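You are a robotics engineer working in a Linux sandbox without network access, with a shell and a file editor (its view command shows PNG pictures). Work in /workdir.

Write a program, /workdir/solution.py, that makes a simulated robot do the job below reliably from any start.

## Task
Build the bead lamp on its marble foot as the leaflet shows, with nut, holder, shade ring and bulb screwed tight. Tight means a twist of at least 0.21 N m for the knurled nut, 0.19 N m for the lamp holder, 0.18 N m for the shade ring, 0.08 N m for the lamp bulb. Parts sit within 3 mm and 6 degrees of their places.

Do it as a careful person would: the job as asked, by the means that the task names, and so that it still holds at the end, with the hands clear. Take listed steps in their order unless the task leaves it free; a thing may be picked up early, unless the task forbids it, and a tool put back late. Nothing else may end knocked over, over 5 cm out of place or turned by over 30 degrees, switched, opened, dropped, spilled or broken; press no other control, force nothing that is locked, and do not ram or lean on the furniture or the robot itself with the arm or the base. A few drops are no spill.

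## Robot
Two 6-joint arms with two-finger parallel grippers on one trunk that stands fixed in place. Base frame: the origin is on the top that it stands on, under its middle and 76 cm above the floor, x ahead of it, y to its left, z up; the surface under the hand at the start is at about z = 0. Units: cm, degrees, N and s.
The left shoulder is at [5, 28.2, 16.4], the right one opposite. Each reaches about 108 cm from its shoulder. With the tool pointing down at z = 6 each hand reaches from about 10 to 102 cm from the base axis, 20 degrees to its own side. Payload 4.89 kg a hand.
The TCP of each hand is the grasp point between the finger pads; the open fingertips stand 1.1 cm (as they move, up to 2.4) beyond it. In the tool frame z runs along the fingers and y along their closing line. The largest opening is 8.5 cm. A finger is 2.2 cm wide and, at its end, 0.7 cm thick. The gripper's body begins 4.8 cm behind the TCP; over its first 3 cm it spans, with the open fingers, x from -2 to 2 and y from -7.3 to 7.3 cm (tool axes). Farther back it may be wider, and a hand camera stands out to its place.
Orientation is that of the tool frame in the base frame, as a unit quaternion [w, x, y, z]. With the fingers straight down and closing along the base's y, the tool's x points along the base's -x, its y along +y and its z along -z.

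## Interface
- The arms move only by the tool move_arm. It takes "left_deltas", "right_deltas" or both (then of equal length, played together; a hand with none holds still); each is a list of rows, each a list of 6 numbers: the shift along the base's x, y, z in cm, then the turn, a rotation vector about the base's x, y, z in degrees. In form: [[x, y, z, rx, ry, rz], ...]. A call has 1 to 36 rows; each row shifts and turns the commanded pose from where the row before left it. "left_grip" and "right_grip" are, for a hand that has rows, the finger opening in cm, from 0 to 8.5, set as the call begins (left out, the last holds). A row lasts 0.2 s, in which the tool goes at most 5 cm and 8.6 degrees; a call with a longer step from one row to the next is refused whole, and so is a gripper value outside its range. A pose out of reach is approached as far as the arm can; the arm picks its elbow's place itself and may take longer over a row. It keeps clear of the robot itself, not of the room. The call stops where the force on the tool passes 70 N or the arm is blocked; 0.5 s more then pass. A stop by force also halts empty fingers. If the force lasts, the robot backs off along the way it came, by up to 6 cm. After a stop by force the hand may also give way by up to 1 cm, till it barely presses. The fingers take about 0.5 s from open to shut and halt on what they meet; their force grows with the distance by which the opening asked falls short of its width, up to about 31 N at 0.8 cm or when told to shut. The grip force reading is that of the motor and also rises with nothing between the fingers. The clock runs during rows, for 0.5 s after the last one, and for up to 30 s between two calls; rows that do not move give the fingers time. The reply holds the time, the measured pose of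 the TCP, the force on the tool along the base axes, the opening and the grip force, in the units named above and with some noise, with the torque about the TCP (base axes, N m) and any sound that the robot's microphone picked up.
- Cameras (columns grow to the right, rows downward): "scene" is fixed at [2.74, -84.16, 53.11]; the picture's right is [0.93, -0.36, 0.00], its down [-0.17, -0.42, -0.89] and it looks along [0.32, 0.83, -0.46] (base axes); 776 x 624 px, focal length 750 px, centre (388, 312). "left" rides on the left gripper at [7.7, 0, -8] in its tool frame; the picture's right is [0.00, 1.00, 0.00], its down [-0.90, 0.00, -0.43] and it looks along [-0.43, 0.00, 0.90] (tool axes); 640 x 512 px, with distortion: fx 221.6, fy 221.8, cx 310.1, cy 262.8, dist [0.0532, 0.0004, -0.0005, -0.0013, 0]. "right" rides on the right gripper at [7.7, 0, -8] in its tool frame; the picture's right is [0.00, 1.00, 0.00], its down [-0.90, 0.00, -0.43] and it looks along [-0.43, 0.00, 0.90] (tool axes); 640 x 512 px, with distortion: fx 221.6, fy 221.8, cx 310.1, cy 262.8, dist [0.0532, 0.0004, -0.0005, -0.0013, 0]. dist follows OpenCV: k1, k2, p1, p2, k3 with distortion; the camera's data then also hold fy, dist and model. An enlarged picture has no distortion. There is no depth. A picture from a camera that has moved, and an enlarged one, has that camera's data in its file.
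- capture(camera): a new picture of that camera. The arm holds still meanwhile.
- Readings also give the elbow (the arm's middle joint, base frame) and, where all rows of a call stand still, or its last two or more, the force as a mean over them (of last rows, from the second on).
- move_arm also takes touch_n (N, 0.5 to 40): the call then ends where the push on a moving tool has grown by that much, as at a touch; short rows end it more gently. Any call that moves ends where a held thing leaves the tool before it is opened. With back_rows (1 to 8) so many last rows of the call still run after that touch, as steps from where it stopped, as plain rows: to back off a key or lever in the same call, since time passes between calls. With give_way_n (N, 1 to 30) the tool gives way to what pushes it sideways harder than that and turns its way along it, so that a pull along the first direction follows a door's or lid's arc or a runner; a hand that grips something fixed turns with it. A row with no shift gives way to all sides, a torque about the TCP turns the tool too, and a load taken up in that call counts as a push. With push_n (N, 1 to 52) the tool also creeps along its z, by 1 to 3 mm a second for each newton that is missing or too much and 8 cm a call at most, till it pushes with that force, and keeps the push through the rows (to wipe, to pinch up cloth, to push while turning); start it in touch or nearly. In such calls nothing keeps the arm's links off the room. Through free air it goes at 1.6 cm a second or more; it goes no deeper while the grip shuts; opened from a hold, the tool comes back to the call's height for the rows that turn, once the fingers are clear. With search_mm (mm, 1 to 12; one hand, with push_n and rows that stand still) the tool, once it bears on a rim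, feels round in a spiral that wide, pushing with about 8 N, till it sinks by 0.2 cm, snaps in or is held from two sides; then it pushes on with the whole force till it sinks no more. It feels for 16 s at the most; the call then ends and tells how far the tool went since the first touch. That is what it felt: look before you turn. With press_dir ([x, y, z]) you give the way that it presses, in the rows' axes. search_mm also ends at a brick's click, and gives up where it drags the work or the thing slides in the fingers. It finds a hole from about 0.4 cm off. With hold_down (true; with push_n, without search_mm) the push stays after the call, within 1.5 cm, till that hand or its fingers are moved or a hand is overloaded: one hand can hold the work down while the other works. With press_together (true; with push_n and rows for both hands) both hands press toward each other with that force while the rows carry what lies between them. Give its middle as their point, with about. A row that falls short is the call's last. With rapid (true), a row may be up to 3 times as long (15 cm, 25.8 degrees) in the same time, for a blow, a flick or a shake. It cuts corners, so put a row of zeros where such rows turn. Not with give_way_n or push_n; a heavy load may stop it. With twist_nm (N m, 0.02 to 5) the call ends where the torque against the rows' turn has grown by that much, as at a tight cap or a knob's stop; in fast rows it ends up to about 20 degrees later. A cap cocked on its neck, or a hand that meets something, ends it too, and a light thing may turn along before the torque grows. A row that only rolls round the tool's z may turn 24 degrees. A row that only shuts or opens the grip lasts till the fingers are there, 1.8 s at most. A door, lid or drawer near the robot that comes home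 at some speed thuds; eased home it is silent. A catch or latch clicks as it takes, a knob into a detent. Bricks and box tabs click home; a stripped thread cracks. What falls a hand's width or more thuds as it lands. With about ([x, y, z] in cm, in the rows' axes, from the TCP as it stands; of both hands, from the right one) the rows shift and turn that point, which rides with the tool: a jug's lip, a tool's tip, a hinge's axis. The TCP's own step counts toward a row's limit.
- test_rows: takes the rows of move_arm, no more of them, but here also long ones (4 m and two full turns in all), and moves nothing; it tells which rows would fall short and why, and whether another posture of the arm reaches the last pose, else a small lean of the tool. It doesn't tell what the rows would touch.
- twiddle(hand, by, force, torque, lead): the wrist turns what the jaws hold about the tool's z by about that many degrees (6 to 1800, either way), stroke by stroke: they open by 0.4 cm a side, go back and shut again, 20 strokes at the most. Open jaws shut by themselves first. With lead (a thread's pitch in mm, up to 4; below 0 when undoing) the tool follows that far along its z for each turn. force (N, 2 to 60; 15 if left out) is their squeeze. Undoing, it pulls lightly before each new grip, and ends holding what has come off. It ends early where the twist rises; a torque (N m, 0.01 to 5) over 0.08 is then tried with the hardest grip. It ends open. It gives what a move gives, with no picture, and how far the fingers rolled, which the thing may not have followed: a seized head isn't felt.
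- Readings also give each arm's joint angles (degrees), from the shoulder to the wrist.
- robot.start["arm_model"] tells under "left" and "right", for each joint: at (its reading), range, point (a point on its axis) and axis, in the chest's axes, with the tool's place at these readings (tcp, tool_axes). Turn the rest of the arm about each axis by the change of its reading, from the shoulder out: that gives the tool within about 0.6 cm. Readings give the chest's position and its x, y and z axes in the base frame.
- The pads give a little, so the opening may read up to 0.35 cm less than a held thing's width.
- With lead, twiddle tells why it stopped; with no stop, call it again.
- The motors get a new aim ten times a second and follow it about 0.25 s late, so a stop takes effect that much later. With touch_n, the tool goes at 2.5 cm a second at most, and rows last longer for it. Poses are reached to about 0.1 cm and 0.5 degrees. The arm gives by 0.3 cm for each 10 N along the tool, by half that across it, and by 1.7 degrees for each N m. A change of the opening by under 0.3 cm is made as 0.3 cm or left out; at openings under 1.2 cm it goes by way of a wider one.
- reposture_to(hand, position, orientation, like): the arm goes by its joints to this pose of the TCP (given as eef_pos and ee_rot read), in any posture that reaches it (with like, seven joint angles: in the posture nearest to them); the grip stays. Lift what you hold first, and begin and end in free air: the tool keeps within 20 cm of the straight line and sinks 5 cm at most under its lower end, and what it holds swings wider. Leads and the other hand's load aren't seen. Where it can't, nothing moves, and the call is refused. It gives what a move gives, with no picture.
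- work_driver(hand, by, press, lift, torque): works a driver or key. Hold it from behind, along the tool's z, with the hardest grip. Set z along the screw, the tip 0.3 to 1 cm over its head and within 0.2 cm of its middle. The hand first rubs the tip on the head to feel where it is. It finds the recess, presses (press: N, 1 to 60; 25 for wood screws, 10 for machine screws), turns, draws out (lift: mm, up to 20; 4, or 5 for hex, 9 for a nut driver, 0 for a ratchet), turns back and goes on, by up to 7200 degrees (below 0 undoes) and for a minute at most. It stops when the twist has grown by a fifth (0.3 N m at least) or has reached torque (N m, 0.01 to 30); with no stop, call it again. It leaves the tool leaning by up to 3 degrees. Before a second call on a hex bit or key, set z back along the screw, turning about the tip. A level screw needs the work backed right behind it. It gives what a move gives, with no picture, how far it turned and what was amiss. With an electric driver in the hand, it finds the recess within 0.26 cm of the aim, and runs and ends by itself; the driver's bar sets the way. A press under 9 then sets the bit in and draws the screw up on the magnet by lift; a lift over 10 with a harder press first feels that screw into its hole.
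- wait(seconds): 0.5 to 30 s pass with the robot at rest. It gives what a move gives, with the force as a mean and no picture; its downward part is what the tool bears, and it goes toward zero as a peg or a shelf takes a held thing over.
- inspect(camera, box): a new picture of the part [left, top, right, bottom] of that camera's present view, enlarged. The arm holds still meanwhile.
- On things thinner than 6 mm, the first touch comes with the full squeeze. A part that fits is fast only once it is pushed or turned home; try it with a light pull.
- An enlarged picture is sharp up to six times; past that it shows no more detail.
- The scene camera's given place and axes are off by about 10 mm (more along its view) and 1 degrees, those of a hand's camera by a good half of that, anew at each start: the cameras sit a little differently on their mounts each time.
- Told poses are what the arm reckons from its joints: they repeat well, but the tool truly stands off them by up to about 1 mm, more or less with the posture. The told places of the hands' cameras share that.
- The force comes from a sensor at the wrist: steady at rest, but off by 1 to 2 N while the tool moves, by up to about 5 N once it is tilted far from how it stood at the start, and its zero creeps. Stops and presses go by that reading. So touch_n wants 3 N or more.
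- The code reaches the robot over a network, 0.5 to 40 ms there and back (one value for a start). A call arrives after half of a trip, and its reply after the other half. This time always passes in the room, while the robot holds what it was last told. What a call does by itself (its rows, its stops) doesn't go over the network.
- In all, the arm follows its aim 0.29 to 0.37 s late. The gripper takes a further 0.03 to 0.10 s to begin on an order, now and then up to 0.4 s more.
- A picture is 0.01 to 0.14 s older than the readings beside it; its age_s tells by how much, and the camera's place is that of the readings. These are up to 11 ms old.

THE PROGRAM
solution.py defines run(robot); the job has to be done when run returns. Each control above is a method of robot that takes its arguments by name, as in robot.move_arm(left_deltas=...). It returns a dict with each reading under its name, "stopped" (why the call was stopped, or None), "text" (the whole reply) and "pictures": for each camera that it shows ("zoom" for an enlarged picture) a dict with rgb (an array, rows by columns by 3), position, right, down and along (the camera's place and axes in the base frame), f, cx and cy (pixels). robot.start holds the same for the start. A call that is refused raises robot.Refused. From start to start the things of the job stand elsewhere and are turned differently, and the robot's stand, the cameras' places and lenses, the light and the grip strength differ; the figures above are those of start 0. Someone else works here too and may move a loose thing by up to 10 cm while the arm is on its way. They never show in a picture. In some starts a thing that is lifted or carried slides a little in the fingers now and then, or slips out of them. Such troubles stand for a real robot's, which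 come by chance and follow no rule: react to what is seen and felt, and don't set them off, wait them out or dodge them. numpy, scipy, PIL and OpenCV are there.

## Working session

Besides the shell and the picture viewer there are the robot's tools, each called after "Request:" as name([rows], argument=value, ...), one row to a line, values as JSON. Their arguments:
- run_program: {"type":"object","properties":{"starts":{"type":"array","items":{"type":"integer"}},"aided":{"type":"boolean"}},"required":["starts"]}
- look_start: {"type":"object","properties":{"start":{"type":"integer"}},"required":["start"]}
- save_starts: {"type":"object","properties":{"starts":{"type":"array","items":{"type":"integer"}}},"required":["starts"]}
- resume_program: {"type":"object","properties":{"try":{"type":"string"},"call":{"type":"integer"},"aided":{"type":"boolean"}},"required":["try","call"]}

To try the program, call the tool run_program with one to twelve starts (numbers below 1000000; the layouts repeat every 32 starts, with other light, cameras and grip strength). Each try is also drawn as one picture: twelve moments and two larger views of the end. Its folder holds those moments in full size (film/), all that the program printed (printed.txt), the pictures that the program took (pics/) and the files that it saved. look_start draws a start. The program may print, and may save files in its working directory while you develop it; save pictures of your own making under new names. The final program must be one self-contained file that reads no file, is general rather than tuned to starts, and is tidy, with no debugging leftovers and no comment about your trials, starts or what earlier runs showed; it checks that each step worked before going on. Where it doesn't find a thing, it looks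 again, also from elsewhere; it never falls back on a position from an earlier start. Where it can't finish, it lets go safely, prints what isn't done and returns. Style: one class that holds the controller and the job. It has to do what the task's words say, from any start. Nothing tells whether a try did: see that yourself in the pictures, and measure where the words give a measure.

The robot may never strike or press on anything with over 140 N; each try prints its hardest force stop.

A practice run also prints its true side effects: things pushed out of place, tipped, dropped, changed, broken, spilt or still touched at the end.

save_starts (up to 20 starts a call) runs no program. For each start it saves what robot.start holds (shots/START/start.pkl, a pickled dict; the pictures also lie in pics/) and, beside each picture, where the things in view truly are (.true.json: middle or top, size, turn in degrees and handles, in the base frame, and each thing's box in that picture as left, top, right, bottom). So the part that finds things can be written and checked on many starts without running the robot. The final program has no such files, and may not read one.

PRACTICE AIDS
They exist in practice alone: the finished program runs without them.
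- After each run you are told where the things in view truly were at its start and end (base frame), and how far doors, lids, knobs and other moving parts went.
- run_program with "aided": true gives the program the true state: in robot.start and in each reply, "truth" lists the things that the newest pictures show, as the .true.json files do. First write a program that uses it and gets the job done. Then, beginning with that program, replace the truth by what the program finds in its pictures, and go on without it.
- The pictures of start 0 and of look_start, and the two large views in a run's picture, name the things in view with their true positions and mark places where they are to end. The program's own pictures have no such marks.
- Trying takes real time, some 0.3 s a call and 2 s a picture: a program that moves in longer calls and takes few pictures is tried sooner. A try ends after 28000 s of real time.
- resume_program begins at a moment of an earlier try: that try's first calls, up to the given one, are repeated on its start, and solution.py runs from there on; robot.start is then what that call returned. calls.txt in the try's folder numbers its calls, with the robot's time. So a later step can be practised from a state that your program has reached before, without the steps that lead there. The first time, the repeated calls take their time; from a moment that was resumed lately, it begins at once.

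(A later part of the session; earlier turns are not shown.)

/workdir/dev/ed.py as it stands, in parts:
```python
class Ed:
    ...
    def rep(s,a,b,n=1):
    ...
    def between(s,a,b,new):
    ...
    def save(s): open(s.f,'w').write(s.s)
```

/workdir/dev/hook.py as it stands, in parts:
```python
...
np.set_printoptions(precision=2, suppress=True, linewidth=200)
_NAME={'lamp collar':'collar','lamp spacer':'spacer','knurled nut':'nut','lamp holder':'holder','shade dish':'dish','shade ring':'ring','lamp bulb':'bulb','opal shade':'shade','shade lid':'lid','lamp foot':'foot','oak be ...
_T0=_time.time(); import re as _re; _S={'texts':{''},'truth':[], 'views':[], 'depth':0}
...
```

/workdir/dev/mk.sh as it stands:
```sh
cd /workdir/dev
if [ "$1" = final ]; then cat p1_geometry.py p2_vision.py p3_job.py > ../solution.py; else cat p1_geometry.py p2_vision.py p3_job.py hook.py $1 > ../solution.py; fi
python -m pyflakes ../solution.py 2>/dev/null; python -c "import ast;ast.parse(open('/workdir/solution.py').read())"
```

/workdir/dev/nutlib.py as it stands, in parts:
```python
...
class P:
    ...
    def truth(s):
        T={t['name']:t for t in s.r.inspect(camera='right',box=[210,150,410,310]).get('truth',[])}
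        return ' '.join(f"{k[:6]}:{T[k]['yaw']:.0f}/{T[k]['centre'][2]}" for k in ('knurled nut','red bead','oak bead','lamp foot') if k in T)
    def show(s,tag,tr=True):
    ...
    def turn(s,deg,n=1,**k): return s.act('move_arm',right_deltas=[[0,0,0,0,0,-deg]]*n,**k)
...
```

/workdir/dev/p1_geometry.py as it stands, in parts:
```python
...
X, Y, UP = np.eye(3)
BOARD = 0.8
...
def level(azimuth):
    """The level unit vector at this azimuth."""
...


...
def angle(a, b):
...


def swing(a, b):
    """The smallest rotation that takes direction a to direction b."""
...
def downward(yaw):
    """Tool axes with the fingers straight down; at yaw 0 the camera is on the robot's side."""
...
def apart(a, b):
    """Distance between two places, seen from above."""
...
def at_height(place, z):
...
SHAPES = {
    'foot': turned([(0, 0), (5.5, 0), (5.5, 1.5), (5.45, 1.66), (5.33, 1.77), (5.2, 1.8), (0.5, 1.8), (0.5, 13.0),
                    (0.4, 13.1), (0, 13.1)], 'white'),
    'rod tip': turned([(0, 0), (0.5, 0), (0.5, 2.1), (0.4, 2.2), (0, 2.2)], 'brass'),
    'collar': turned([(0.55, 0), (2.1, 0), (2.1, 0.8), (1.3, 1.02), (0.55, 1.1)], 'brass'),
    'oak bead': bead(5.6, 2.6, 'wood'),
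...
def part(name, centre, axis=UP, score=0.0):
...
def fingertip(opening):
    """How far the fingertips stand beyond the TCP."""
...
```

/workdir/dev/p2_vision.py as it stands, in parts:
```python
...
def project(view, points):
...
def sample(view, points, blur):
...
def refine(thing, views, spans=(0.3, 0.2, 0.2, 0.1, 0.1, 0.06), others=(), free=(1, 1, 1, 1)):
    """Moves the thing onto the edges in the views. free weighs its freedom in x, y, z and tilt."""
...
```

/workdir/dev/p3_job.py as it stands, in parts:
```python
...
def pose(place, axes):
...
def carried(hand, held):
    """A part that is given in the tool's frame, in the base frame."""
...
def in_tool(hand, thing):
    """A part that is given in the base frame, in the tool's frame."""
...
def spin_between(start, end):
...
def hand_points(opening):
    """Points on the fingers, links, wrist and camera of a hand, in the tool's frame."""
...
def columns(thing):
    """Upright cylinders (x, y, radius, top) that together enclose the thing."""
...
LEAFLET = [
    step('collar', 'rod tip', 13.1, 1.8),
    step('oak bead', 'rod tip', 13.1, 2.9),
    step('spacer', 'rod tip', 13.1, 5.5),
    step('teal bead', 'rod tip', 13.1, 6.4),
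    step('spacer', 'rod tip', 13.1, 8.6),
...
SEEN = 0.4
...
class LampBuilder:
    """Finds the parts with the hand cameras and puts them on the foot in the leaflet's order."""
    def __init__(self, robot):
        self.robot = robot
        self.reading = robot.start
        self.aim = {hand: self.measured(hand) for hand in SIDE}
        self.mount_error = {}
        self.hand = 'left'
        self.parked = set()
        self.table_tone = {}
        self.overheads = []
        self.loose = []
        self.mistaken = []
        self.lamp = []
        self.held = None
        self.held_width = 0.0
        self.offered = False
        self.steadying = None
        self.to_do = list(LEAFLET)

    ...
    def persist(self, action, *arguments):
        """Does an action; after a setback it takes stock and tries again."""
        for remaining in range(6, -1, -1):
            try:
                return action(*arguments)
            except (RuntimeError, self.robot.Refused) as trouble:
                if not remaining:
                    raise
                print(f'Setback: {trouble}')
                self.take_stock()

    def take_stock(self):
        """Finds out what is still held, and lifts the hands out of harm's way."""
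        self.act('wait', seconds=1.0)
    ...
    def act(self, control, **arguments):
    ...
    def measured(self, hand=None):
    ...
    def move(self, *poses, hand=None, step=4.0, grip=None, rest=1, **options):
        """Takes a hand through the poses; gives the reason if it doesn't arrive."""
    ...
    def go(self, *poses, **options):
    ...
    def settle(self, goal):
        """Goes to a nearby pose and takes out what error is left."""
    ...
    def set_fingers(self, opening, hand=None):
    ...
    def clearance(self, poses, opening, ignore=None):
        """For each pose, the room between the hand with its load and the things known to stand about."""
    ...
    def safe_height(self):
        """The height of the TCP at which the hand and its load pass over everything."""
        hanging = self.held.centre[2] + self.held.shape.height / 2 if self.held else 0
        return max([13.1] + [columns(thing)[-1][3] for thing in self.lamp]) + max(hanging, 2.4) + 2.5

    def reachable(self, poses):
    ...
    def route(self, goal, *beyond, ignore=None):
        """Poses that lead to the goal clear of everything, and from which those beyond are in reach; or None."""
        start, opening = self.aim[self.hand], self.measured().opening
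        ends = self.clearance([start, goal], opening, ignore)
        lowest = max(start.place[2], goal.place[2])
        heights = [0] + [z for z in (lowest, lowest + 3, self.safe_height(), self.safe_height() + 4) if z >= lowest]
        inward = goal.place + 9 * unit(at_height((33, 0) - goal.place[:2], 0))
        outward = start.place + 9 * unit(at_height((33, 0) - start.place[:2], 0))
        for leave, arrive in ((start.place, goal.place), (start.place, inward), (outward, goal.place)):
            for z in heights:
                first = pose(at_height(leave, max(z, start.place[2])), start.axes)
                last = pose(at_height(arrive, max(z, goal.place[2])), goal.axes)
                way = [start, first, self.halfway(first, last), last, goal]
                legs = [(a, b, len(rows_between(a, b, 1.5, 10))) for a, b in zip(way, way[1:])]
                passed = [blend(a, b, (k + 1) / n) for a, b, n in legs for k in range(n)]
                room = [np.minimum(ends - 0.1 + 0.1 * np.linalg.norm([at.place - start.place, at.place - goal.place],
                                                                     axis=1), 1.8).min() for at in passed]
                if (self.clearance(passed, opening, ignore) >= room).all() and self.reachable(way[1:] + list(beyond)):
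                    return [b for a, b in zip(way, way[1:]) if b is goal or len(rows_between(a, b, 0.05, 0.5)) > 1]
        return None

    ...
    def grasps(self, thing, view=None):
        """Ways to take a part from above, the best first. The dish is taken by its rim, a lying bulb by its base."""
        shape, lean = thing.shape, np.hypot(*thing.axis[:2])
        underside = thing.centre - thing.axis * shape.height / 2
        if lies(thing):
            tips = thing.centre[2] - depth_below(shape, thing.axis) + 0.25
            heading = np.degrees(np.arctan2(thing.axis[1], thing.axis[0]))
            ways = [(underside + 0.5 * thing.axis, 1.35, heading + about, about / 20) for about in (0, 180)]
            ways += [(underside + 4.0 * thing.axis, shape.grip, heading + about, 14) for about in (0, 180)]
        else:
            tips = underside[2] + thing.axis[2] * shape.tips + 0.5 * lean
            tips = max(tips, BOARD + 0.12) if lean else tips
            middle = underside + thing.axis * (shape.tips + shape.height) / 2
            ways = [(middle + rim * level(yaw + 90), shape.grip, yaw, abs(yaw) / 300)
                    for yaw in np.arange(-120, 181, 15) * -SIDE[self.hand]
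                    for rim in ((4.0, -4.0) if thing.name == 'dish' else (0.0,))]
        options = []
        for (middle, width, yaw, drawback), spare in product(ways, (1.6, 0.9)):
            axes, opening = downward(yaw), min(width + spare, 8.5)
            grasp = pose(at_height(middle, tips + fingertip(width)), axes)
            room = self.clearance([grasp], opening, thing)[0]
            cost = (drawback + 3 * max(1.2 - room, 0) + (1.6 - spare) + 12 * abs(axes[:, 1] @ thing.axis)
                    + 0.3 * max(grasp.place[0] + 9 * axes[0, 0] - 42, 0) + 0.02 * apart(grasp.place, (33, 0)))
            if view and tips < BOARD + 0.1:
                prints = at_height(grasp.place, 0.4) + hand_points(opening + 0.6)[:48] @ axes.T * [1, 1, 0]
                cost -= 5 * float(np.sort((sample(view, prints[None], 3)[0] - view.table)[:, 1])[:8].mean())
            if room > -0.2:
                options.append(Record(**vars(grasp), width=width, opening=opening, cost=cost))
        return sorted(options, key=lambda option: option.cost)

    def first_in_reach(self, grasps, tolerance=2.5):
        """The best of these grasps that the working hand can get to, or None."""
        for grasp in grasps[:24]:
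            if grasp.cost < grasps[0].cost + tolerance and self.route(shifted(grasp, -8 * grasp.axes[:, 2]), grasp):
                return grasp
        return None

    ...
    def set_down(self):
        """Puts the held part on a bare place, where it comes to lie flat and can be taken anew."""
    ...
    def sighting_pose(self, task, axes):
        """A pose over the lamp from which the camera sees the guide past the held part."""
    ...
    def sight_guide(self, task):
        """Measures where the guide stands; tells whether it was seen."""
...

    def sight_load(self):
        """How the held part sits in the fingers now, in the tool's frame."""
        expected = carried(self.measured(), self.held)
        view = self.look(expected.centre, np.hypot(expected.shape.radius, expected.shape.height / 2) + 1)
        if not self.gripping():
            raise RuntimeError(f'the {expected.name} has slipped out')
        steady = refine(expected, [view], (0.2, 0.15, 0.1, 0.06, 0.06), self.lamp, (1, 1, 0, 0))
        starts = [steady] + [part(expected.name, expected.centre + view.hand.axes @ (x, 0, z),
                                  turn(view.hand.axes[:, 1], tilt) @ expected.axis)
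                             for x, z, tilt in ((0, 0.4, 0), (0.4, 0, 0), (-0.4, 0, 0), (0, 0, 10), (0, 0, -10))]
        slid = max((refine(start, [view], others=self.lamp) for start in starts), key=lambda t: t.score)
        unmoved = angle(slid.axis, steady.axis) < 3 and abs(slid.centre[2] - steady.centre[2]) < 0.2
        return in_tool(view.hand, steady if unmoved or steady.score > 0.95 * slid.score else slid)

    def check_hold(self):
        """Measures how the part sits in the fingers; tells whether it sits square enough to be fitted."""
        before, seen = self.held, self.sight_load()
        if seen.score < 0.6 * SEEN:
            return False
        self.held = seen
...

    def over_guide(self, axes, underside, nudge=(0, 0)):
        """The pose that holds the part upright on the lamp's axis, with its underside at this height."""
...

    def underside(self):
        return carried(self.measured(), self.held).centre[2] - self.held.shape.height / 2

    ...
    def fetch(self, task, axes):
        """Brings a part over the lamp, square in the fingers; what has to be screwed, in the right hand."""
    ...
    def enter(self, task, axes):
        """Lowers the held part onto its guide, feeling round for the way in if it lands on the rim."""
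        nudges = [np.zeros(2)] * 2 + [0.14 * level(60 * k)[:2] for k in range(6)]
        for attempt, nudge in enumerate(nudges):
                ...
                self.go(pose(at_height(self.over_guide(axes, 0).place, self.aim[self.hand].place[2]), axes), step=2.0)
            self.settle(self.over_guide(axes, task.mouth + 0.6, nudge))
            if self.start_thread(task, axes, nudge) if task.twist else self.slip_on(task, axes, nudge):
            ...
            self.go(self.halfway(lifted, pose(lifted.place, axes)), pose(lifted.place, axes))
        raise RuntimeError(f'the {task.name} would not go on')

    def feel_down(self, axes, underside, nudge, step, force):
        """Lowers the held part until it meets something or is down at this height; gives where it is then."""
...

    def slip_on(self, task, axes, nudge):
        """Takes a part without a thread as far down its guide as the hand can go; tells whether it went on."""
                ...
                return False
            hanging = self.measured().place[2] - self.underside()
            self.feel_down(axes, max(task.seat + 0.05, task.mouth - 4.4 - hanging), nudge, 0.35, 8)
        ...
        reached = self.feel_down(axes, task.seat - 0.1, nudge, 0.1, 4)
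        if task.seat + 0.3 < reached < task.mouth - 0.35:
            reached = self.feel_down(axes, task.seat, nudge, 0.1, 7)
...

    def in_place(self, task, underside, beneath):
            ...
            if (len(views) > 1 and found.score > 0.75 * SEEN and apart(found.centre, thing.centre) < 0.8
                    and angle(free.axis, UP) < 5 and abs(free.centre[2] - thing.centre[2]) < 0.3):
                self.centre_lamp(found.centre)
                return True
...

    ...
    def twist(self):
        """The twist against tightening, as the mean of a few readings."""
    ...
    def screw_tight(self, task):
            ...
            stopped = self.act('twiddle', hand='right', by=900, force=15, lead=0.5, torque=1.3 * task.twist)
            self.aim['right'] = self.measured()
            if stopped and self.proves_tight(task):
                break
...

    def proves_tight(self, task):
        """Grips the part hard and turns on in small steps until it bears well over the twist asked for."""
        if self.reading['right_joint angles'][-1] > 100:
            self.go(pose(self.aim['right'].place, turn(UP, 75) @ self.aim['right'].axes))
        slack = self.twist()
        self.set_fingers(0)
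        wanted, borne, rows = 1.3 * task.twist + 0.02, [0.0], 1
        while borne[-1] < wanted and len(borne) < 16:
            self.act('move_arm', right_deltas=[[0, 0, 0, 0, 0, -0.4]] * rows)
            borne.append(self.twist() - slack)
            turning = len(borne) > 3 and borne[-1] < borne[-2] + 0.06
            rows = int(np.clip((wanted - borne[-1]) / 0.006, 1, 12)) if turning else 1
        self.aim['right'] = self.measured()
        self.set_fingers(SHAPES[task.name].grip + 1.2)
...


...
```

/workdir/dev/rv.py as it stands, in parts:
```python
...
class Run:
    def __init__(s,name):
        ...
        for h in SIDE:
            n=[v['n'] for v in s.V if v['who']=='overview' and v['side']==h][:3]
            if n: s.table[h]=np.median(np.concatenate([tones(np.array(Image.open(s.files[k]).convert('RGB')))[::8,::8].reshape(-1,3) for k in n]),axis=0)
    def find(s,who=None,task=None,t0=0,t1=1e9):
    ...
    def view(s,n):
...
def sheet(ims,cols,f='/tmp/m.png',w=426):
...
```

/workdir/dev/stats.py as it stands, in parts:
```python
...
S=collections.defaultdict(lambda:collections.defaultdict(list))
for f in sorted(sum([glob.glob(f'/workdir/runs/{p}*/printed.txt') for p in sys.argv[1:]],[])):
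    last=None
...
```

```bash
cd /workdir/dev; cat > a_.py <<'E'
from rv import *
import glob,os
np.set_printoptions(precision=2,suppress=True)
NAME={'lamp collar':'collar','lamp spacer':'spacer','knurled nut':'nut','lamp holder':'holder','shade dish':'dish','shade ring':'ring','lamp bulb':'bulb','opal shade':'shade','shade lid':'lid','lamp foot':'foot','oak bead':'oak bead','teal bead':'teal bead','red bead':'red bead'}
out=[]
for d in sorted(glob.glob('../runs/024*')):
    R=Run(os.path.basename(d)); last=None
    for n in R.find('sight_load'):
        v=R.view(n); e=carried(v.hand,v.held)
        if e.name==last and e.name not in('shade','spacer'): continue
        last=e.name
        steady = refine(e, [v], (0.2, 0.15, 0.1, 0.06, 0.06), v.lamp, (1, 1, 0, 0))
        starts = [steady] + [part(e.name, e.centre + v.hand.axes @ (x, 0, z), turn(v.hand.axes[:, 1], tilt) @ e.axis) for x, z, tilt in ((0, 0.4, 0), (0.4, 0, 0), (-0.4, 0, 0), (0, 0, 10), (0, 0, -10),(0,1.2,0),(0,2.2,0))]
        slid = max((refine(s, [v], others=v.lamp) for s in starts), key=lambda t: t.score)
        T=[t for t in v.truth if NAME.get(t['name'])==e.name]; t=min(T,key=lambda t:apart(t['centre'],e.centre))
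        out.append((e.name,f"{d[-2:]} {steady.score:.2f}/{slid.score:.2f} a{angle(slid.axis,steady.axis):.1f}/{t['tilt']} dz{slid.centre[2]-steady.centre[2]:.2f}/{t['centre'][2]-steady.centre[2]:.2f} e{apart(steady.centre,t['centre']):.2f}/{apart(slid.centre,t['centre']):.2f}".replace('0.','.')))
for k in SHAPES:
    L=[b for a,b in out if a==k]
    if L: print(k,'|',' | '.join(L))
E
python a_.py
```

```text
collar | 35 .65/.65 a.1/0 dz.01/-.03 e.10/.10 | 40 .64/.64 a.2/0 dz-.03/-.04 e.10/.12 | 44 .64/.63 a.2/0 dz-.03/.00 e.08/.10 | 46 .64/.62 a.4/0 dz-.05/.04 e.07/.09 | 51 .62/.58 a.1/0 dz-.16/-.06 e.10/.06 | 57 .59/.61 a.3/0 dz.00/.04 e.12/.12 | 60 .62/.65 a.1/0 dz.05/.01 e.03/.01 | 62 .64/.63 a.2/0 dz-.10/.08 e.10/.03
oak bead | 35 .64/.64 a.3/0 dz.07/.06 e.15/.08 | 40 .66/.67 a1.1/1 dz.09/.06 e.14/.09 | 44 .65/.65 a.4/0 dz.05/.04 e.16/.13 | 46 .61/.62 a.3/0 dz.10/.02 e.13/.04 | 51 .66/.66 a.1/0 dz-.05/-.01 e.03/.06 | 57 .65/.65 a.5/0 dz.05/.04 e.09/.10 | 60 .68/.68 a.3/0 dz.08/.06 e.10/.03 | 62 .62/.62 a.0/0 dz-.07/.05 e.14/.08
spacer | 35 .64/.64 a1.8/1 dz-.00/.03 e.08/.11 | 35 .64/.64 a1.9/0 dz-.02/-.06 e.09/.13 | 44 .67/.68 a1.6/0 dz.02/-.03 e.07/.08 | 44 .68/.68 a1.7/0 dz-.00/-.01 e.18/.20 | 46 .66/.66 a.3/0 dz.13/.05 e.07/.06 | 46 .64/.64 a.4/1 dz.09/-.03 e.05/.05 | 51 .66/.65 a1.1/1 dz-.03/.04 e.07/.07 | 51 .68/.67 a1.8/0 dz-.08/-.03 e.11/.06 | 51 .68/.68 a1.4/0 dz-.08/.00 e.08/.09 | 57 .70/.70 a.2/0 dz.07/.06 e.11/.15 | 57 .70/.70 a.2/0 dz.09/-.03 e.07/.13 | 60 .66/.66 a2.0/0 dz.00/.02 e.14/.16 | 60 .67/.67 a2.1/1 dz.01/.04 e.05/.06 | 62 .67/.67 a.7/0 dz.01/.06 e.09/.09 | 62 .65/.65 a1.8/0 dz-.10/-.00 e.14/.05
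teal bead | 35 .50/.48 a.6/0 dz.09/.00 e.15/.08 | 44 .52/.51 a.6/0 dz.07/.04 e.10/.09 | 46 .43/.41 a.6/0 dz.11/.02 e.15/.07 | 51 .45/.46 a.4/1 dz-.06/-.04 e.07/.05 | 57 .53/.53 a.8/0 dz.06/.02 e.14/.16 | 60 .54/.53 a.4/1 dz.06/.02 e.08/.03 | 62 .47/.49 a.4/0 dz-.09/-.00 e.14/.05
red bead | 35 .58/.53 a1.7/1 dz.23/.08 e.16/.07 | 44 .57/.52 a5.4/6 dz.36/.18 e.30/.10 | 46 .53/.47 a1.9/1 dz.18/.06 e.14/.08 | 51 .53/.52 a1.4/0 dz.07/-.01 e.08/.11 | 57 .61/.57 a2.3/0 dz.15/-.03 e.08/.15 | 60 .59/.54 a2.1/1 dz.20/.03 e.07/.06 | 62 .55/.53 a1.9/0 dz.03/-.02 e.20/.20
nut | 35 .78/.76 a2.2/0 dz.12/-.05 e.17/.14 | 46 .76/.74 a2.6/0 dz.06/.06 e.16/.16 | 51 .76/.77 a.6/0 dz-.06/-.05 e.10/.05 | 57 .75/.75 a1.8/1 dz.09/.04 e.07/.08 | 60 .78/.77 a1.6/0 dz.10/-.04 e.02/.05 | 62 .76/.72 a2.5/1 dz-.02/.06 e.16/.13
holder | 35 .48/.47 a.4/1 dz.04/.04 e.15/.12 | 46 .28/.52 a.3/0 dz-.83/-.80 e.26/.15 | 51 .44/.44 a.0/0 dz-.10/.05 e.05/.09 | 57 .55/.55 a.4/1 dz.07/-.00 e.06/.08 | 60 .46/.46 a.1/0 dz.01/-.05 e.06/.05 | 62 .48/.48 a.7/1 dz-.13/-.02 e.15/.10
dish | 35 .59/.59 a.3/1 dz.04/.02 e.15/.14 | 46 .47/.52 a4.9/5 dz-.35/-.35 e.02/.12 | 51 .56/.56 a.7/0 dz-.06/.04 e.03/.05 | 57 .59/.58 a.5/0 dz.02/-.04 e.10/.11 | 60 .60/.60 a.3/0 dz.01/.01 e.09/.09 | 62 .55/.56 a.2/0 dz-.08/-.00 e.16/.13
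ring | 35 .67/.67 a.6/0 dz-.01/-.05 e.12/.13 | 46 .65/.65 a.4/0 dz-.01/-.01 e.18/.19 | 51 .67/.67 a.4/1 dz-.09/-.01 e.05/.09 | 57 .69/.69 a.8/1 dz.07/.02 e.15/.16 | 60 .69/.69 a.7/0 dz-.01/.00 e.06/.06 | 62 .67/.68 a.5/0 dz-.11/.00 e.12/.13
bulb | 35 .33/.64 a3.9/4 dz-.02/-.04 e.14/.09 | 46 .16/.52 a9.1/10 dz.13/.25 e.21/.17 | 51 .57/.60 a1.2/1 dz-.12/.06 e.07/.04 | 60 .36/.62 a2.3/2 dz-.07/-.10 e.09/.11 | 62 .26/.64 a4.9/5 dz.02/.11 e.22/.11
shade | 35 .61/.61 a.2/0 dz.08/.06 e.08/.03 | 35 .33/.71 a6.4/6 dz.12/.04 e.13/.03 | 46 .52/.51 a.4/0 dz-.02/-.01 e.02/.03 | 46 .25/.69 a14.3/14 dz.19/.21 e.30/.03 | 46 .50/.52 a.4/0 dz-.03/-.01 e.07/.11 | 46 .34/.58 a7.0/7 dz.18/.10 e.05/.03 | 51 .24/.44 a1.8/0 dz-2.45/-2.58 e.10/.05 | 60 .65/.65 a.1/0 dz.05/-.04 e.06/.03 | 60 .36/.73 a9.7/9 dz.10/.07 e.02/.02 | 62 .58/.60 a.2/0 dz-.09/-.03 e.10/.08 | 62 .31/.61 a14.0/15 dz-.03/.11 e.03/.11
```

```bash
cd /workdir; grep -H -E "left the tool|thud|slipped" runs/0[12]*/printed.txt | sed 's/  */ /g; s/printed.txt//; s/; the commanded.*//' | cut -c1-190 | head -30; for d in runs/02[1-4]*; do echo -n "$(basename $d):$(grep -c 'close_on.*-> True' $d/printed.txt) "; done
```

```text
runs/018_start5/:picked t278.7 p[28.95, -10.13, 5.32] F[1.0, 0.3, 0.0] M[-0.04, 0.15, 0.01] o3.15/18.3 j6 34.4 | right joints allow a turn about the tool's z of: [140.0, -210.0] stopped in r
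runs/019_start37/:picked t8.7 p[28.95, -10.13, 5.35] F[-0.3, 0.4, 0.5] M[-0.08, -0.02, 0.0] o3.08/24.0 j6 34.4 | right joints allow a turn about the tool's z of: [140.0, -210.0] stopped in r
runs/019_start37/:lift t9.6 p[28.96, -10.13, 5.93] F[-0.2, 0.3, -0.4] M[-0.04, -0.05, -0.01] o3.08/17.3 j6 34.4 | right joints allow a turn about the tool's z of: [140.0, -210.0] stopped in 
runs/019_start37/:picked t29.3 p[29.01, -10.17, 5.89] F[-0.8, 0.7, 0.4] M[-0.09, -0.12, 0.01] o3.15/13.2 j6 34.1 | right joints allow a turn about the tool's z of: [140.0, -210.0] stopped in
runs/019_start5/:picked t8.4 p[28.97, -10.12, 5.38] F[0.5, -0.6, 1.6] M[0.05, 0.14, 0.02] o3.15/5.9 j6 34.4 | right joints allow a turn about the tool's z of: [140.0, -210.0] stopped in row 
runs/019_start5/:lift t10.0 p[29.05, -10.15, 6.4] F[0.6, 0.1, -0.3] M[-0.01, 0.05, 0.0] o3.15/6.9 j6 34.3 | right joints allow a turn about the tool's z of: [140.0, -210.0] stopped in row 6 
runs/021_start33/:[1034|3049] act move_arm right [32.97, 2.12, 20.27] F [0.7, -0.2, 0.1] Mz -0.04 o 0.0 stopped in row 3 (right hand): the held thing left the tool
runs/021_start33/:Setback: the holder has slipped out
runs/021_start37/:[91|214] act move_arm right [36.72, -9.72, 6.19] F [-0.2, 0.3, -0.9] Mz 0.02 o 0.37 stopped in row 4 (right hand): the held thing left the tool
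runs/021_start37/:[1326|3561] act move_arm right [36.0, -18.98, 7.69] F [0.1, 0.0, 0.0] Mz 0.0 o 0.0 stopped in row 5 (right hand): the held thing left the tool
runs/021_start42/:[1217|3021] act move_arm right [32.68, 3.79, 20.72] F [0.3, -0.3, -0.1] Mz 0.01 o 0.0 stopped in row 2 (right hand): the held thing left the tool
runs/021_start42/:Setback: the ring has slipped out
runs/024_start44/:[532|884] act move_arm right [31.8, -2.83, 15.15] F [1.6, -0.7, -0.1] Mz 0.0 o 4.91 heard: thud
runs/024_start51/:[2816|10252] act move_arm right [32.11, -0.75, 21.15] F [0.0, 0.4, -0.2] Mz 0.04 o 6.96 stopped in row 3 (right hand): the held thing left the tool
runs/024_start51/:Setback: stopped in row 3 (right hand): the held thing left the tool
021_start33:11 021_start37:14 021_start42:13 021_start48:14 022_start34:5 022_start39:6 023_start40:3 023_start46:5 024_start35:17 024_start40:2 024_start44:7 024_start46:19 024_start51:13 024_start57:12 024_start60:15 024_start62:15 
```

```bash
cd /workdir; python dev/stats.py 024; grep -h "in_place .*-> True" runs/024*/printed.txt | sed 's/.*-> True <//; s/  */ /g' | python -c "
import sys,re,collections
D=collections.defaultdict(list)
for l in sys.stdin:
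    m=re.match(r'([a-z ]+) \[ ?(\S+) (\S+) ([\d.]+) ?\] t([\d.]+)',l)
    D[m[1]].append(f'{m[4]}/{m[5]}')
for k,v in D.items(): print(k,*v)"
```

```text
exam | collar .72 .74 .74...76 | oak bead .57 .61 .64...71 | spacer .59 .65 .71...85 | teal bead .48 .56 .57...67 | red bead .63 .65 .65...71 | nut .62 .67 .67...74 | holder .46 .55 .56...61 | dish .62 .62 .62...67 | ring .58 .73 .73...78 | bulb .56 .65 .69...83 | shade .41 .56 .56...72
sight_guide | collar .51 .55 .56...62 | oak bead .51 .61 .65...73 | spacer .50 .58 .63...70 | teal bead .66 .69 .69...72 | red bead .69 .70 .70...74 | nut .66 .66 .67...75 | holder .51 .59 .61...74 | dish .56 .58 .59...64 | ring .50 .50 .54...62 | bulb .48 .50 .56...59 | shade .59 .59 .59...62
in_place | collar .67 .73 .75...78 | oak bead .69 .70 .70...75 | spacer .68 .71 .71...77 | teal bead .59 .64 .65...68 | red bead .06 .09 .68...78 | nut .65 .65 .66...67 | holder .60 .61 .62...64 | dish .57 .58 .58...63 | ring .76 .84 .85...88 | bulb .84 .86 .86...88 | shade .16...16
collar 2.36/2.8 2.39/0.4 2.38/2.1 2.34/0.8 2.26/0.4 2.37/0.7 2.45/0.2 2.25/0.4
oak bead 4.26/0.3 4.23/0.2 4.24/2.1 4.21/0.2 4.08/0.9 4.2/0.5 4.17/0.5 4.16/0.3
spacer 5.96/0.2 9.09/0.4 5.94/1.2 9.07/0.7 6./0.6 9.11/0.3 5.88/0.8 9./0.1 5.92/1.3 9.06/0.5 5.96/1.0 9.11/0.3 5.91/1.5 9./0.4
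teal bead 7.51/0.4 7.5/0.4 7.53/0.2 7.35/0.4 7.47/0.3 7.52/0.3 7.38/0.3
red bead 10.39/0.3 10.37/0.8 10.27/1.4 10.4/0.5 10.39/1.2 10.25/1.0
nut 11.74/2.0 11.69/3.2 11.66/2.3 11.65/1.5 11.74/1.9 11.63/2.5
holder 14.11/0.3 14.01/0.5 13.94/0.1 14.08/0.2 14.12/0.1 14.03/0.3
dish 14.31/0.6 14.32/0.4 14.12/0.1 14.3/0.3 14.33/0.2 14.18/0.4
ring 14.72/1.0 14.62/0.7 14.61/0.6 14.67/0.8 14.7/0.7 14.6/1.0
bulb 16.63/4.7 16.61/3.7 16.61/4.6 16.63/3.0 16.55/2.4
```

```bash
cd /workdir/dev; cp p3_job.py p3_job_024.py; cat > e_.py <<'E'
from ed import Ed
e=Ed('p3_job.py')
e.rep("""        return max([13.1] + [columns(thing)[-1][3] for thing in self.lamp]) + max(hanging, 2.4) + 2.5
""","""        tops = [top for thing in self.lamp for *_, top in columns(thing)]
        return max(tops, default=SHAPES['foot'].height) + max(hanging, 2.4) + 2.5
""")
e.between("        for leave, arrive in ((start.place","            for z in heights:","        for leave, arrive in product((start.place, outward), (goal.place, inward)):\n")
e.between("                room = [np.minimum(ends","                if (self.clearance(passed","""                strayed = np.array([[apart(at.place, end.place) + np.linalg.norm(spin_between(at, end)) / 10
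                                     for end in (start, goal)] for at in passed])
                room = np.minimum((ends - 0.1 + 0.15 * strayed).min(axis=1), 1.8)
""")
e.rep("        self.mistaken = []\n","        self.mistaken = []\n        self.failed_grasps = []\n")
e.between("        options = []\n        for (middle, width, yaw, drawback), spare","    def first_in_reach","""        by_board = view and tips < BOARD + 0.1
        sidesteps = (0, 0.6, -0.6) if by_board else (0,)
        slants = (0, 22, -22) if apart(thing.centre, self.lamp[0].centre) < 12 else (0,)
        options = []
        for (middle, width, yaw, drawback), spare, sidestep, slant in product(ways, (1.6, 0.9), sidesteps, slants):
            axes, opening = downward(yaw) @ turn(Y, slant), min(width + spare, 8.5)
            grasp = pose(at_height(middle, tips + 1.1 * abs(axes[2, 0])) + axes @ (sidestep, 0, -fingertip(width)), axes)
            room = self.clearance([grasp], opening, thing)[0]
            cost = (drawback + 3 * max(1.2 - room, 0) + (1.6 - spare) + abs(sidestep) + abs(slant) / 10
                    + 12 * abs(axes[:, 1] @ thing.axis)
                    + 0.3 * max(grasp.place[0] + 9 * axes[0, 0] - 42, 0) + 0.02 * apart(grasp.place, (33, 0)))
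            for failed in self.failed_grasps:
                unlike = apart(grasp.place, failed.place) + 2 * np.linalg.norm(np.cross(axes[:, 1], failed.axes[:, 1]))
                cost += max(1.5 - unlike, 0)
            if by_board:
                prints = at_height(grasp.place, BOARD) + hand_points(opening + 0.6)[:48] * [1.3, 1, 1] @ axes.T * [1, 1, 0]
                cost -= 5 * float(np.sort((sample(view, prints[None], 3)[0] - view.table)[:, 1])[:8].mean())
            if room > -0.2:
                options.append(Record(**vars(grasp), width=width, opening=opening, cost=cost))
        return sorted(options, key=lambda option: option.cost)

""")
e.rep("""        self.held = None
        self.set_fingers(grasp.opening)
""","""        self.held = None
        self.failed_grasps.append(grasp)
        self.set_fingers(grasp.opening)
""")
e.between("        starts = [steady] + [part(expected.name","    def check_hold","""        slides = [(0, 0.4, 0), (0, 1.2, 0), (0, 2.2, 0), (0.4, 0, 0), (-0.4, 0, 0), (0, 0, 10), (0, 0, -10)]
        starts = [steady] + [part(expected.name, expected.centre + view.hand.axes @ (x, 0, z),
                                  turn(view.hand.axes[:, 1], tilt) @ expected.axis) for x, z, tilt in slides]
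        slid = max((refine(start, [view], others=self.lamp) for start in starts), key=lambda t: t.score)
        moved = angle(slid.axis, steady.axis) > 3 or abs(slid.centre[2] - steady.centre[2]) > 0.27
        return in_tool(view.hand, slid if slid.score > (0.8 if moved else 1.2) * steady.score else steady)

""")
e.rep("        if seen.score < 0.6 * SEEN:\n","        if seen.score < 0.75 * SEEN:\n")
e.between("    def over_guide","    def underside",'''    def over_guide(self, axes, underside, nudge=(0, 0), upright=UP):
        """The pose that holds the part upright on the lamp's axis, with its underside at this height."""
        axes = swing(axes @ self.held.axis, upright) @ axes
        bottom = axes @ (self.held.centre - self.held.axis * self.held.shape.height / 2)
        return pose(at_height(self.lamp[0].centre[:2] + nudge, underside) - bottom, axes)

''')
e.between("        nudges = [np.zeros(2)] * 2","            self.settle(self.over_guide","""        nudges = [np.zeros(2)] * 2 + [0.16 * level(azimuth)[:2] for azimuth in (0, 180, 90, 270)]
        for attempt, nudge in enumerate(nudges):
            if attempt or task.twist:
                self.go(pose(at_height(self.aim[self.hand].place, self.safe_height() + 1), axes), step=2.0)
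                self.go(self.sighting_pose(task, axes))
                if not (self.check_hold() and self.sight_guide(task)):
                    raise RuntimeError(f'the {task.name} and the lamp could not be lined up')
            self.go(pose(at_height(self.over_guide(axes, 0).place, self.aim[self.hand].place[2]), axes), step=2.0)
""")
e.rep("""        raise RuntimeError(f'the {task.name} would not go on')
""","""        self.take_stock()
        self.set_down()
        raise RuntimeError(f'the {task.name} would not go on')
""")
e.between("            hanging = self.measured().place[2] - self.underside()","        if task.seat + 0.3 < reached","""            lowest = max(task.seat + 0.05, task.mouth - 4.4 - self.measured().place[2] + self.underside())
            return self.feel_down(axes, lowest, nudge, 0.35, 8) < task.mouth - 0.8
        if task.guide != 'holder':
            self.dip_in(task, axes, nudge)
        reached = self.feel_down(axes, task.seat - 0.1, nudge, 0.1, 4)
""")
e.rep("    def slip_on(",'''    def dip_in(self, task, axes, nudge):
        """Dips the near edge of a wide part into its guide, draws that edge to the wall and rights the part."""
        way = [self.over_guide(axes, task.mouth + height, nudge + (ahead, 0), turn(Y, -slant) @ UP)
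               for height, ahead, slant in ((0.8, 0.3, 6), (0.05, 0.3, 6), (0.05, -0.2, 6), (-0.4, -0.15, 0))]
        self.settle(way[0])
        for goal in way[1:]:
            start = self.aim[self.hand]
            self.move(goal, step=0.08, touch_n=5)

    def slip_on(''')
e.rep("            start = self.aim[self.hand]\n            self.move(goal, step=0.08","            self.move(goal, step=0.08")
e.rep("""                    and angle(free.axis, UP) < 5 and abs(free.centre[2] - thing.centre[2]) < 0.3):
""","""                    and angle(free.axis, UP) < (12 if task.name == 'bulb' else 5)
                    and abs(free.centre[2] - thing.centre[2]) < 0.3):
""")
e.between('''        """Grips the part hard and turns on''',"        self.aim['right'] = self.measured()\n        self.set_fingers(SHAPES",'''        """Grips the part hard and turns on in small steps until it bears well over the twist asked for."""
        roll = self.reading['right_joint angles'][-1]
        if roll > 60:
            self.go(pose(self.aim['right'].place, turn(UP, roll - 30) @ self.aim['right'].axes))
        slack = self.twist()
        self.set_fingers(0)
        wanted, borne = 1.2 * task.twist + 0.025, [0.0]
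        while borne[-1] < wanted and len(borne) < (32 if max(borne) > task.twist / 2 else 12):
            yielding = len(borne) > 3 and borne[-1] < borne[-2] + 0.06
            self.act('move_arm', right_deltas=[[0, 0, 0, 0, 0, -0.4]] * (round(40 * task.twist) if yielding else 1))
            borne.append(self.twist() - slack)
''')
e.save()
E
python e_.py; cat ed.py; cat > shadetest.py <<'E'

# dev: holder, dish, ring on the bare rod; then shade and lid are tried with deliberate aim errors
_init=LampBuilder.__init__
_sel=[LEAFLET[k] for k in (7,8,9,11,12)]
LEAFLET[:]=_sel+[t for t in LEAFLET if t not in _sel]
def _init2(self,robot):
    _init(self,robot); self.to_do=LEAFLET[:5]
LampBuilder.__init__=_init2
_enter=LampBuilder.enter; _dip=LampBuilder.dip_in
_cases={n:[(d,np.array(o)) for o in ((0,0),(.12,0),(-.12,0),(0,.15),(.22,0),(-.22,0),(-.12,-.22)) for d in (1,0)] for n in('shade','lid')}
def _enter2(self,task,axes):
    while _cases.get(task.name):
        dip,off=_cases[task.name].pop(0)
        LampBuilder.dip_in=_dip if dip else (lambda *a:None)
        self.fetch(task,axes); before=self.lamp[0].centre.copy()
        self.go(pose(at_height(self.over_guide(axes, 0).place, self.aim[self.hand].place[2]), axes), step=2.0)
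        self.settle(self.over_guide(axes, task.mouth + 0.6, off))
        try: ok=self.slip_on(task,axes,off)
        except RuntimeError as t: ok=str(t)
        print('CASE',task.name,'dip' if dip else 'plain',off,ok,f'{self.underside():.2f}',[(t['name'],t['centre'],t['tilt']) for t in _S['truth'] if t['name'] in('opal shade','shade dish','shade lid') and t['centre'][2]>10],before[:2])
        self.take_stock()
    LampBuilder.dip_in=_dip
    if task.name in _cases: self.fetch(task,axes)
    return _enter(self,task,axes)
LampBuilder.enter=_enter2
E
bash mk.sh shadetest.py; awk 'length>120{print FILENAME": "FNR}' p3_job.py
```

```text
class Ed:
    def __init__(s,f): s.f='/workdir/dev/'+f; s.s=open(s.f).read()
    def rep(s,a,b,n=1):
        assert s.s.count(a)==n,(a,s.s.count(a)); s.s=s.s.replace(a,b)
    def between(s,a,b,new):
        i=s.s.index(a); j=s.s.index(b,i); s.s=s.s[:i]+new+s.s[j:]
    def save(s): open(s.f,'w').write(s.s)
p3_job.py: 482
p3_job.py: 491
```

Request:
run_program(starts=[70,73], aided=true)

```text
start 70: the program ran to its end; ended at 1144 s after 930 calls; force stops 0; side effects: none; picture: runs/028_start70/film.png
truly, at the start (base frame, cm): lamp collar middle [36.9, -12.2, 1.4], turned -90.0 degrees; oak bead middle [24.1, -22.3, 2.1], turned -90.0 degrees; lamp spacer middle [26.9, 22.9, 0.5], turned 165.0 degrees; teal bead middle [25.7, 8.0, 1.7], turned 162.0 degrees; lamp spacer middle [21.6, -0.9, 1.3], turned -90.0 degrees; red bead middle [24.7, 16.1, 1.7], turned 132.0 degrees; shade dish middle [24.0, -32.3, 1.4], turned -90.0 degrees; opal shade middle [38.9, -33.7, 4.5], turned -163.0 degrees; shade lid middle [36.5, -21.4, 2.2], turned -90.0 degrees; knurled nut middle [24.8, 29.4, 1.3], turned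 -52.0 degrees; lamp holder middle [17.3, 18.6, 2.1], turned -23.0 degrees; shade ring middle [21.9, -14.3, 1.6], turned -90.0 degrees; lamp bulb middle [29.2, -12.8, 3.6], turned -90.0 degrees; teapot lid middle [58.1, 24.3, 12.9], turned 110.0 degrees; leaflet middle [58.1, -24.4, 13.3], turned -90.0 degrees; teapot middle [58.2, 23.9, 5.9], turned 110.0 degrees
truly, at the end (base frame, cm): lamp collar middle [36.9, -12.2, 1.4], turned -90.0 degrees; oak bead middle [24.1, -22.3, 2.1], turned -90.0 degrees; lamp spacer middle [26.9, 22.9, 0.5], turned 165.0 degrees; teal bead middle [25.7, 8.0, 1.7], turned 162.0 degrees; lamp spacer middle [21.6, -0.9, 1.3], turned -90.0 degrees; red bead middle [24.7, 16.1, 1.7], turned 132.0 degrees; shade dish middle [31.8, -2.6, 14.3], turned 172.0 degrees; opal shade middle [31.7, -2.7, 17.6], turned -165.0 degrees; shade lid middle [31.7, -2.7, 21.9], turned -152.0 degrees; knurled nut middle [24.8, 29.4, 1.3], turned -52.0 degrees; lamp bulb middle [29.2, -12.8, 3.6], turned -90.0 degrees
truly, parts that move: kettle lid turns from 0 (shut) to 82 (open) degrees: -0 at the start, -0 to -0 on the way, -0 at the end
.7, -2.7, 17.6], 0), ('shade lid', [31.6, -2.8, 21.9], 0)] [31.72 -2.66]
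[1112|2867] sight_load [] -> <lid [ 0.01 -0.    3.08] t0.3 s0.63>  TRUE d[ 0.1  -0.02  0.06] t0
[1112|2868] spot [<shade [31.72 -2.66 17.6 ] t0.0 s0.00>] -> <shade [31.77 -2.7  17.6 ] t0.0 s0.73> 
[1112|2868] sight_guide [lid] -> True [31.77 -2.7 ] TRUE d[0.07 0.   0.  ] t0
[1127|2900]   act move_arm right [31.83, -2.69, 25.03] F [-0.8, 0.7, 0.9] Mz 0.0 o 1.53 stopped in row 6 (right hand): touch; the commanded pose now lies on the row's line, as far along as the tool got
[1127|2901] sight_load [] -> <lid [0.04 0.02 3.08] t0.3 s0.59>  TRUE d[0.11 0.01 0.05] t0
[1127|2901] slip_on [lid] -> True 20.60
[1133|2912] spot [<lid [31.77 -2.7  21.9 ] t0.0 s0.00>] -> <lid [31.84 -2.66 21.9 ] t0.0 s0.53> 
[1135|2916] spot [<lid [31.77 -2.7  21.9 ] t0.0 s0.00>] -> <lid [31.8  -2.64 21.9 ] t0.0 s0.62> 
[1135|2916] in_place [lid] -> True <lid [31.79 -2.66 21.95] t0.2 s0.58> TRUE d[0.09 0.04 0.05] t0
lid: done
cpu 78.282997136

start 73: the program ran to its end; ended at 439 s after 374 calls; force stops 0; side effects: none; picture: runs/028_start73/film.png
truly, at the start (base frame, cm): lamp collar middle [35.7, -13.8, 1.4], turned -94.0 degrees; oak bead middle [22.4, -23.1, 2.1], turned -94.0 degrees; lamp spacer middle [26.1, 10.1, 0.9], turned -103.0 degrees; teal bead middle [21.5, 4.8, 1.9], turned -94.0 degrees; lamp spacer middle [17.3, -3.0, 1.1], turned -27.0 degrees; red bead middle [22.7, 22.9, 1.7], turned -94.0 degrees; shade dish middle [21.7, -33.1, 1.4], turned -94.0 degrees; opal shade middle [31.2, -39.6, 4.4], turned 175.0 degrees; shade lid middle [34.8, -23.0, 2.2], turned -94.0 degrees; knurled nut middle [23.1, 29.1, 1.3], turned -94.0 degrees; lamp holder middle [17.6, 16.1, 2.1], turned 128.0 degrees; shade ring middle [19.4, -13.4, 1.6], turned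 141.0 degrees; lamp bulb middle [28.0, -14.0, 3.6], turned -94.0 degrees; teapot lid middle [58.9, 21.4, 12.9], turned 106.0 degrees; lid middle [65.8, 1.6, 10.7], turned 86.0 degrees; sugar bowl lid middle [50.7, 1.6, 7.6], turned 86.0 degrees
truly, at the end (base frame, cm): lamp collar middle [35.7, -13.8, 1.4], turned -94.0 degrees; oak bead middle [22.4, -23.1, 2.1], turned -94.0 degrees; lamp spacer middle [26.1, 10.1, 0.9], turned -103.0 degrees; teal bead middle [21.5, 4.8, 1.9], turned -94.0 degrees; lamp spacer middle [17.3, -3.0, 1.1], turned -27.0 degrees; red bead middle [22.7, 22.9, 1.7], turned -94.0 degrees; shade dish middle [21.7, -33.1, 1.4], turned -94.0 degrees; opal shade middle [31.2, -39.6, 4.4], turned 175.0 degrees; shade lid middle [34.8, -23.0, 2.2], turned -94.0 degrees; knurled nut middle [23.1, 29.1, 1.3], turned -94.0 degrees; lamp holder middle [40.1, 12.2, 1.7], turned 73.0 degrees; shade ring middle [19.4, -13.4, 1.6], turned 141.0 degrees; lamp bulb middle [28.0, -14.0, 3.6], turned -94.0 degrees
ead(22,-23 t1 s0.50) red bead(23,23 t6 s0.50) teal bead(21,5 t5 s0.49)
[116|231] examine [<holder [17.54 16.11  2.14] t20.0 s0.55>, <[17.24 16.12  4.82] yaw-0 lean0>] -> [<holder [17.56 16.19  2.13] t19.1 s0.59>, <v>]  TRUE d[-0.04  0.09  0.03] t19
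[124|242] close_on [<holder [17.56 16.19  2.13] t19.1 s0.59>, <[17.27 16.21  4.8 ] yaw-0 lean0>] -> True right o2.67 <holder [-0.31  0.    2.63] t19.1 s0.59>
[127|250]   act move_arm right [36.09, 10.62, 8.66] F [-0.2, -0.1, 0.6] Mz -0.01 o 0.0 stopped in row 9 (right hand): the held thing left the tool; the commanded pose is now the measured one
Setback: stopped in row 9 (right hand): the held thing left the tool; the commanded pose is now the measured one
Setback: the holder is not to be seen
Setback: the holder is not to be seen
Setback: the holder is not to be seen
Setback: the holder is not to be seen
Setback: the holder is not to be seen
Stopped: the holder is not to be seen. Not done: holder, dish, ring, shade, lid.
cpu 104.72291375
```

```bash
cd /workdir; grep -E "CASE|Setback|bears" runs/028_start70/printed.txt | sed "s/  */ /g; s/shade dish/dish/; s/opal shade/shade/; s/shade lid/lid/; s/'//g" | cut -c1-190; cd dev; cat > a_.py <<'E'
from rv import *
R=Run('028_start73'); n=R.find('overview')[-1]
ims=[]
for n in R.find('overview',t0=127)[:8]:
    v=R.view(n); T=[t for t in v.truth if t['name']=='lamp holder']
    if T:
        c=project(v,np.array(T[0]['centre'])).astype(int); im=np.pad(v.rgb,((100,100),(100,100),(0,0)))[c[1]+40:c[1]+160,c[0]+25:c[0]+175]; ims.append(im); t=T[0]
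print(t,v.rgb.shape); sheet(ims[:4],4,w=320)
E
python a_.py
```

```text
0.02 0.02 0.20 0.21 0.23 0.28 holder: bears a twist of 0.27 N m
0.01 0.19 0.22 0.25 0.26 ring: bears a twist of 0.24 N m
CASE shade dip [0 0] True 13.85 [(dish, [31.9, -2.4, 14.3], 0), (shade, [31.9, -2.4, 17.6], 0)] [31.96 -2.37]
CASE shade plain [0 0] True 13.88 [(dish, [31.9, -2.4, 14.3], 0), (shade, [31.9, -2.4, 17.6], 0)] [31.98 -2.39]
CASE shade dip [0.12 0. ] True 13.90 [(dish, [32.0, -2.4, 14.3], 0), (shade, [32.1, -2.3, 17.6], 0)] [31.98 -2.39]
CASE shade plain [0.12 0. ] True 13.93 [(dish, [31.9, -2.4, 14.3], 0), (shade, [32.1, -2.3, 17.7], 1)] [31.98 -2.35]
CASE shade dip [-0.12 0. ] True 13.89 [(dish, [31.9, -2.4, 14.3], 0), (shade, [31.8, -2.3, 17.6], 0)] [31.94 -2.37]
CASE shade plain [-0.12 0. ] True 13.86 [(dish, [31.9, -2.4, 14.3], 0), (shade, [31.9, -2.4, 17.6], 0)] [31.97 -2.36]
CASE shade dip [0. 0.15] True 13.87 [(dish, [31.9, -2.4, 14.3], 0), (shade, [31.9, -2.2, 17.6], 0)] [31.96 -2.35]
CASE shade plain [0. 0.15] True 13.86 [(dish, [31.9, -2.4, 14.3], 0), (shade, [31.9, -2.2, 17.6], 0)] [31.91 -2.36]
CASE shade dip [0.22 0. ] True 13.89 [(dish, [31.9, -2.4, 14.3], 0), (shade, [32.0, -2.4, 17.6], 0)] [31.91 -2.37]
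CASE shade plain [0.22 0. ] False 14.87 [(dish, [31.9, -2.4, 14.3], 0), (shade, [32.1, -2.3, 18.6], 0)] [31.93 -2.37]
CASE shade dip [-0.22 0. ] True 13.87 [(dish, [31.8, -2.5, 14.3], 0), (shade, [31.7, -2.4, 17.6], 0)] [31.92 -2.37]
CASE shade plain [-0.22 0. ] True 13.89 [(dish, [31.8, -2.5, 14.3], 0), (shade, [31.7, -2.4, 17.6], 1)] [31.87 -2.45]
CASE shade dip [-0.12 -0.22] True 13.86 [(dish, [31.8, -2.6, 14.3], 0), (shade, [31.8, -2.7, 17.6], 0)] [31.88 -2.44]
CASE shade plain [-0.12 -0.22] False 14.84 [(dish, [31.8, -2.6, 14.3], 0), (shade, [31.7, -2.8, 18.6], 0)] [31.91 -2.61]
CASE lid dip [0 0] True 20.58 [(dish, [31.8, -2.6, 14.3], 0), (shade, [31.7, -2.6, 17.6], 0), (lid, [31.7, -2.5, 21.9], 0)] [31.82 -2.6 ]
CASE lid plain [0 0] True 20.58 [(dish, [31.8, -2.6, 14.3], 0), (shade, [31.7, -2.6, 17.6], 0), (lid, [31.7, -2.6, 21.9], 0)] [31.71 -2.58]
CASE lid dip [0.12 0. ] True 20.56 [(dish, [31.8, -2.6, 14.3], 0), (shade, [31.7, -2.6, 17.6], 0), (lid, [31.8, -2.5, 21.9], 0)] [31.71 -2.6 ]
CASE lid plain [0.12 0. ] True 20.57 [(dish, [31.8, -2.6, 14.3], 0), (shade, [31.7, -2.6, 17.6], 0), (lid, [31.8, -2.6, 21.9], 0)] [31.74 -2.6 ]
CASE lid dip [-0.12 0. ] True 20.59 [(dish, [31.8, -2.6, 14.3], 0), (shade, [31.7, -2.6, 17.6], 0), (lid, [31.6, -2.6, 21.9], 0)] [31.75 -2.59]
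CASE lid plain [-0.12 0. ] True 20.57 [(dish, [31.8, -2.6, 14.3], 0), (shade, [31.7, -2.6, 17.6], 0), (lid, [31.6, -2.6, 21.9], 0)] [31.73 -2.59]
CASE lid dip [0. 0.15] True 20.57 [(dish, [31.8, -2.6, 14.3], 0), (shade, [31.7, -2.5, 17.6], 0), (lid, [31.6, -2.5, 21.9], 0)] [31.73 -2.59]
CASE lid plain [0. 0.15] True 20.57 [(dish, [31.8, -2.6, 14.3], 0), (shade, [31.7, -2.5, 17.6], 0), (lid, [31.7, -2.4, 21.9], 0)] [31.74 -2.55]
CASE lid dip [0.22 0. ] True 20.57 [(dish, [31.8, -2.6, 14.3], 0), (shade, [31.8, -2.5, 17.6], 0), (lid, [31.9, -2.5, 21.9], 0)] [31.78 -2.5 ]
CASE lid plain [0.22 0. ] True 20.57 [(dish, [31.8, -2.6, 14.3], 0), (shade, [31.8, -2.5, 17.6], 0), (lid, [31.9, -2.5, 21.9], 0)] [31.86 -2.52]
CASE lid dip [-0.22 0. ] True 20.59 [(dish, [31.8, -2.6, 14.3], 0), (shade, [31.7, -2.6, 17.6], 0), (lid, [31.6, -2.5, 21.9], 0)] [31.91 -2.53]
CASE lid plain [-0.22 0. ] True 20.59 [(dish, [31.8, -2.6, 14.3], 0), (shade, [31.6, -2.6, 17.6], 0), (lid, [31.5, -2.5, 21.9], 0)] [31.71 -2.59]
CASE lid dip [-0.12 -0.22] True 20.67 [(dish, [31.8, -2.6, 14.3], 0), (shade, [31.6, -2.7, 17.6], 1), (lid, [31.5, -2.8, 22.0], 1)] [31.71 -2.61]
CASE lid plain [-0.12 -0.22] True 20.62 [(dish, [31.8, -2.6, 14.3], 0), (shade, [31.7, -2.7, 17.6], 0), (lid, [31.6, -2.8, 21.9], 0)] [31.72 -2.66]
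{'name': 'lamp holder', 'centre': [40.1, 12.2, 1.7], 'size': [3.6, 3.6, 3.2], 'yaw': 73.0, 'tilt': 103, 'foot_top_z': [-1.1, 4.5]} (512, 640, 3)Traceback (most recent call last):
  File "/workdir/dev/a_.py", line 8, in <module>
    print(t,v.rgb.shape); sheet(ims[:4],4,w=320)
                          ~~~~~^^^^^^^^^^^^^^^^^
  File "/workdir/dev/rv.py", line 21, in sheet
    ims=[cv2.resize(i,(w,w*4//5),interpolation=cv2.INTER_AREA) for i in ims]
         ~~~~~~~~~~^^^^^^^^^^^^^^^^^^^^^^^^^^^^^^^^^^^^^^^^^^^
cv2.error: OpenCV(4.12.0) /io/opencv/modules/imgproc/src/resize.cpp:4208: error: (-215:Assertion failed) !ssize.empty() in function 'resize'
```

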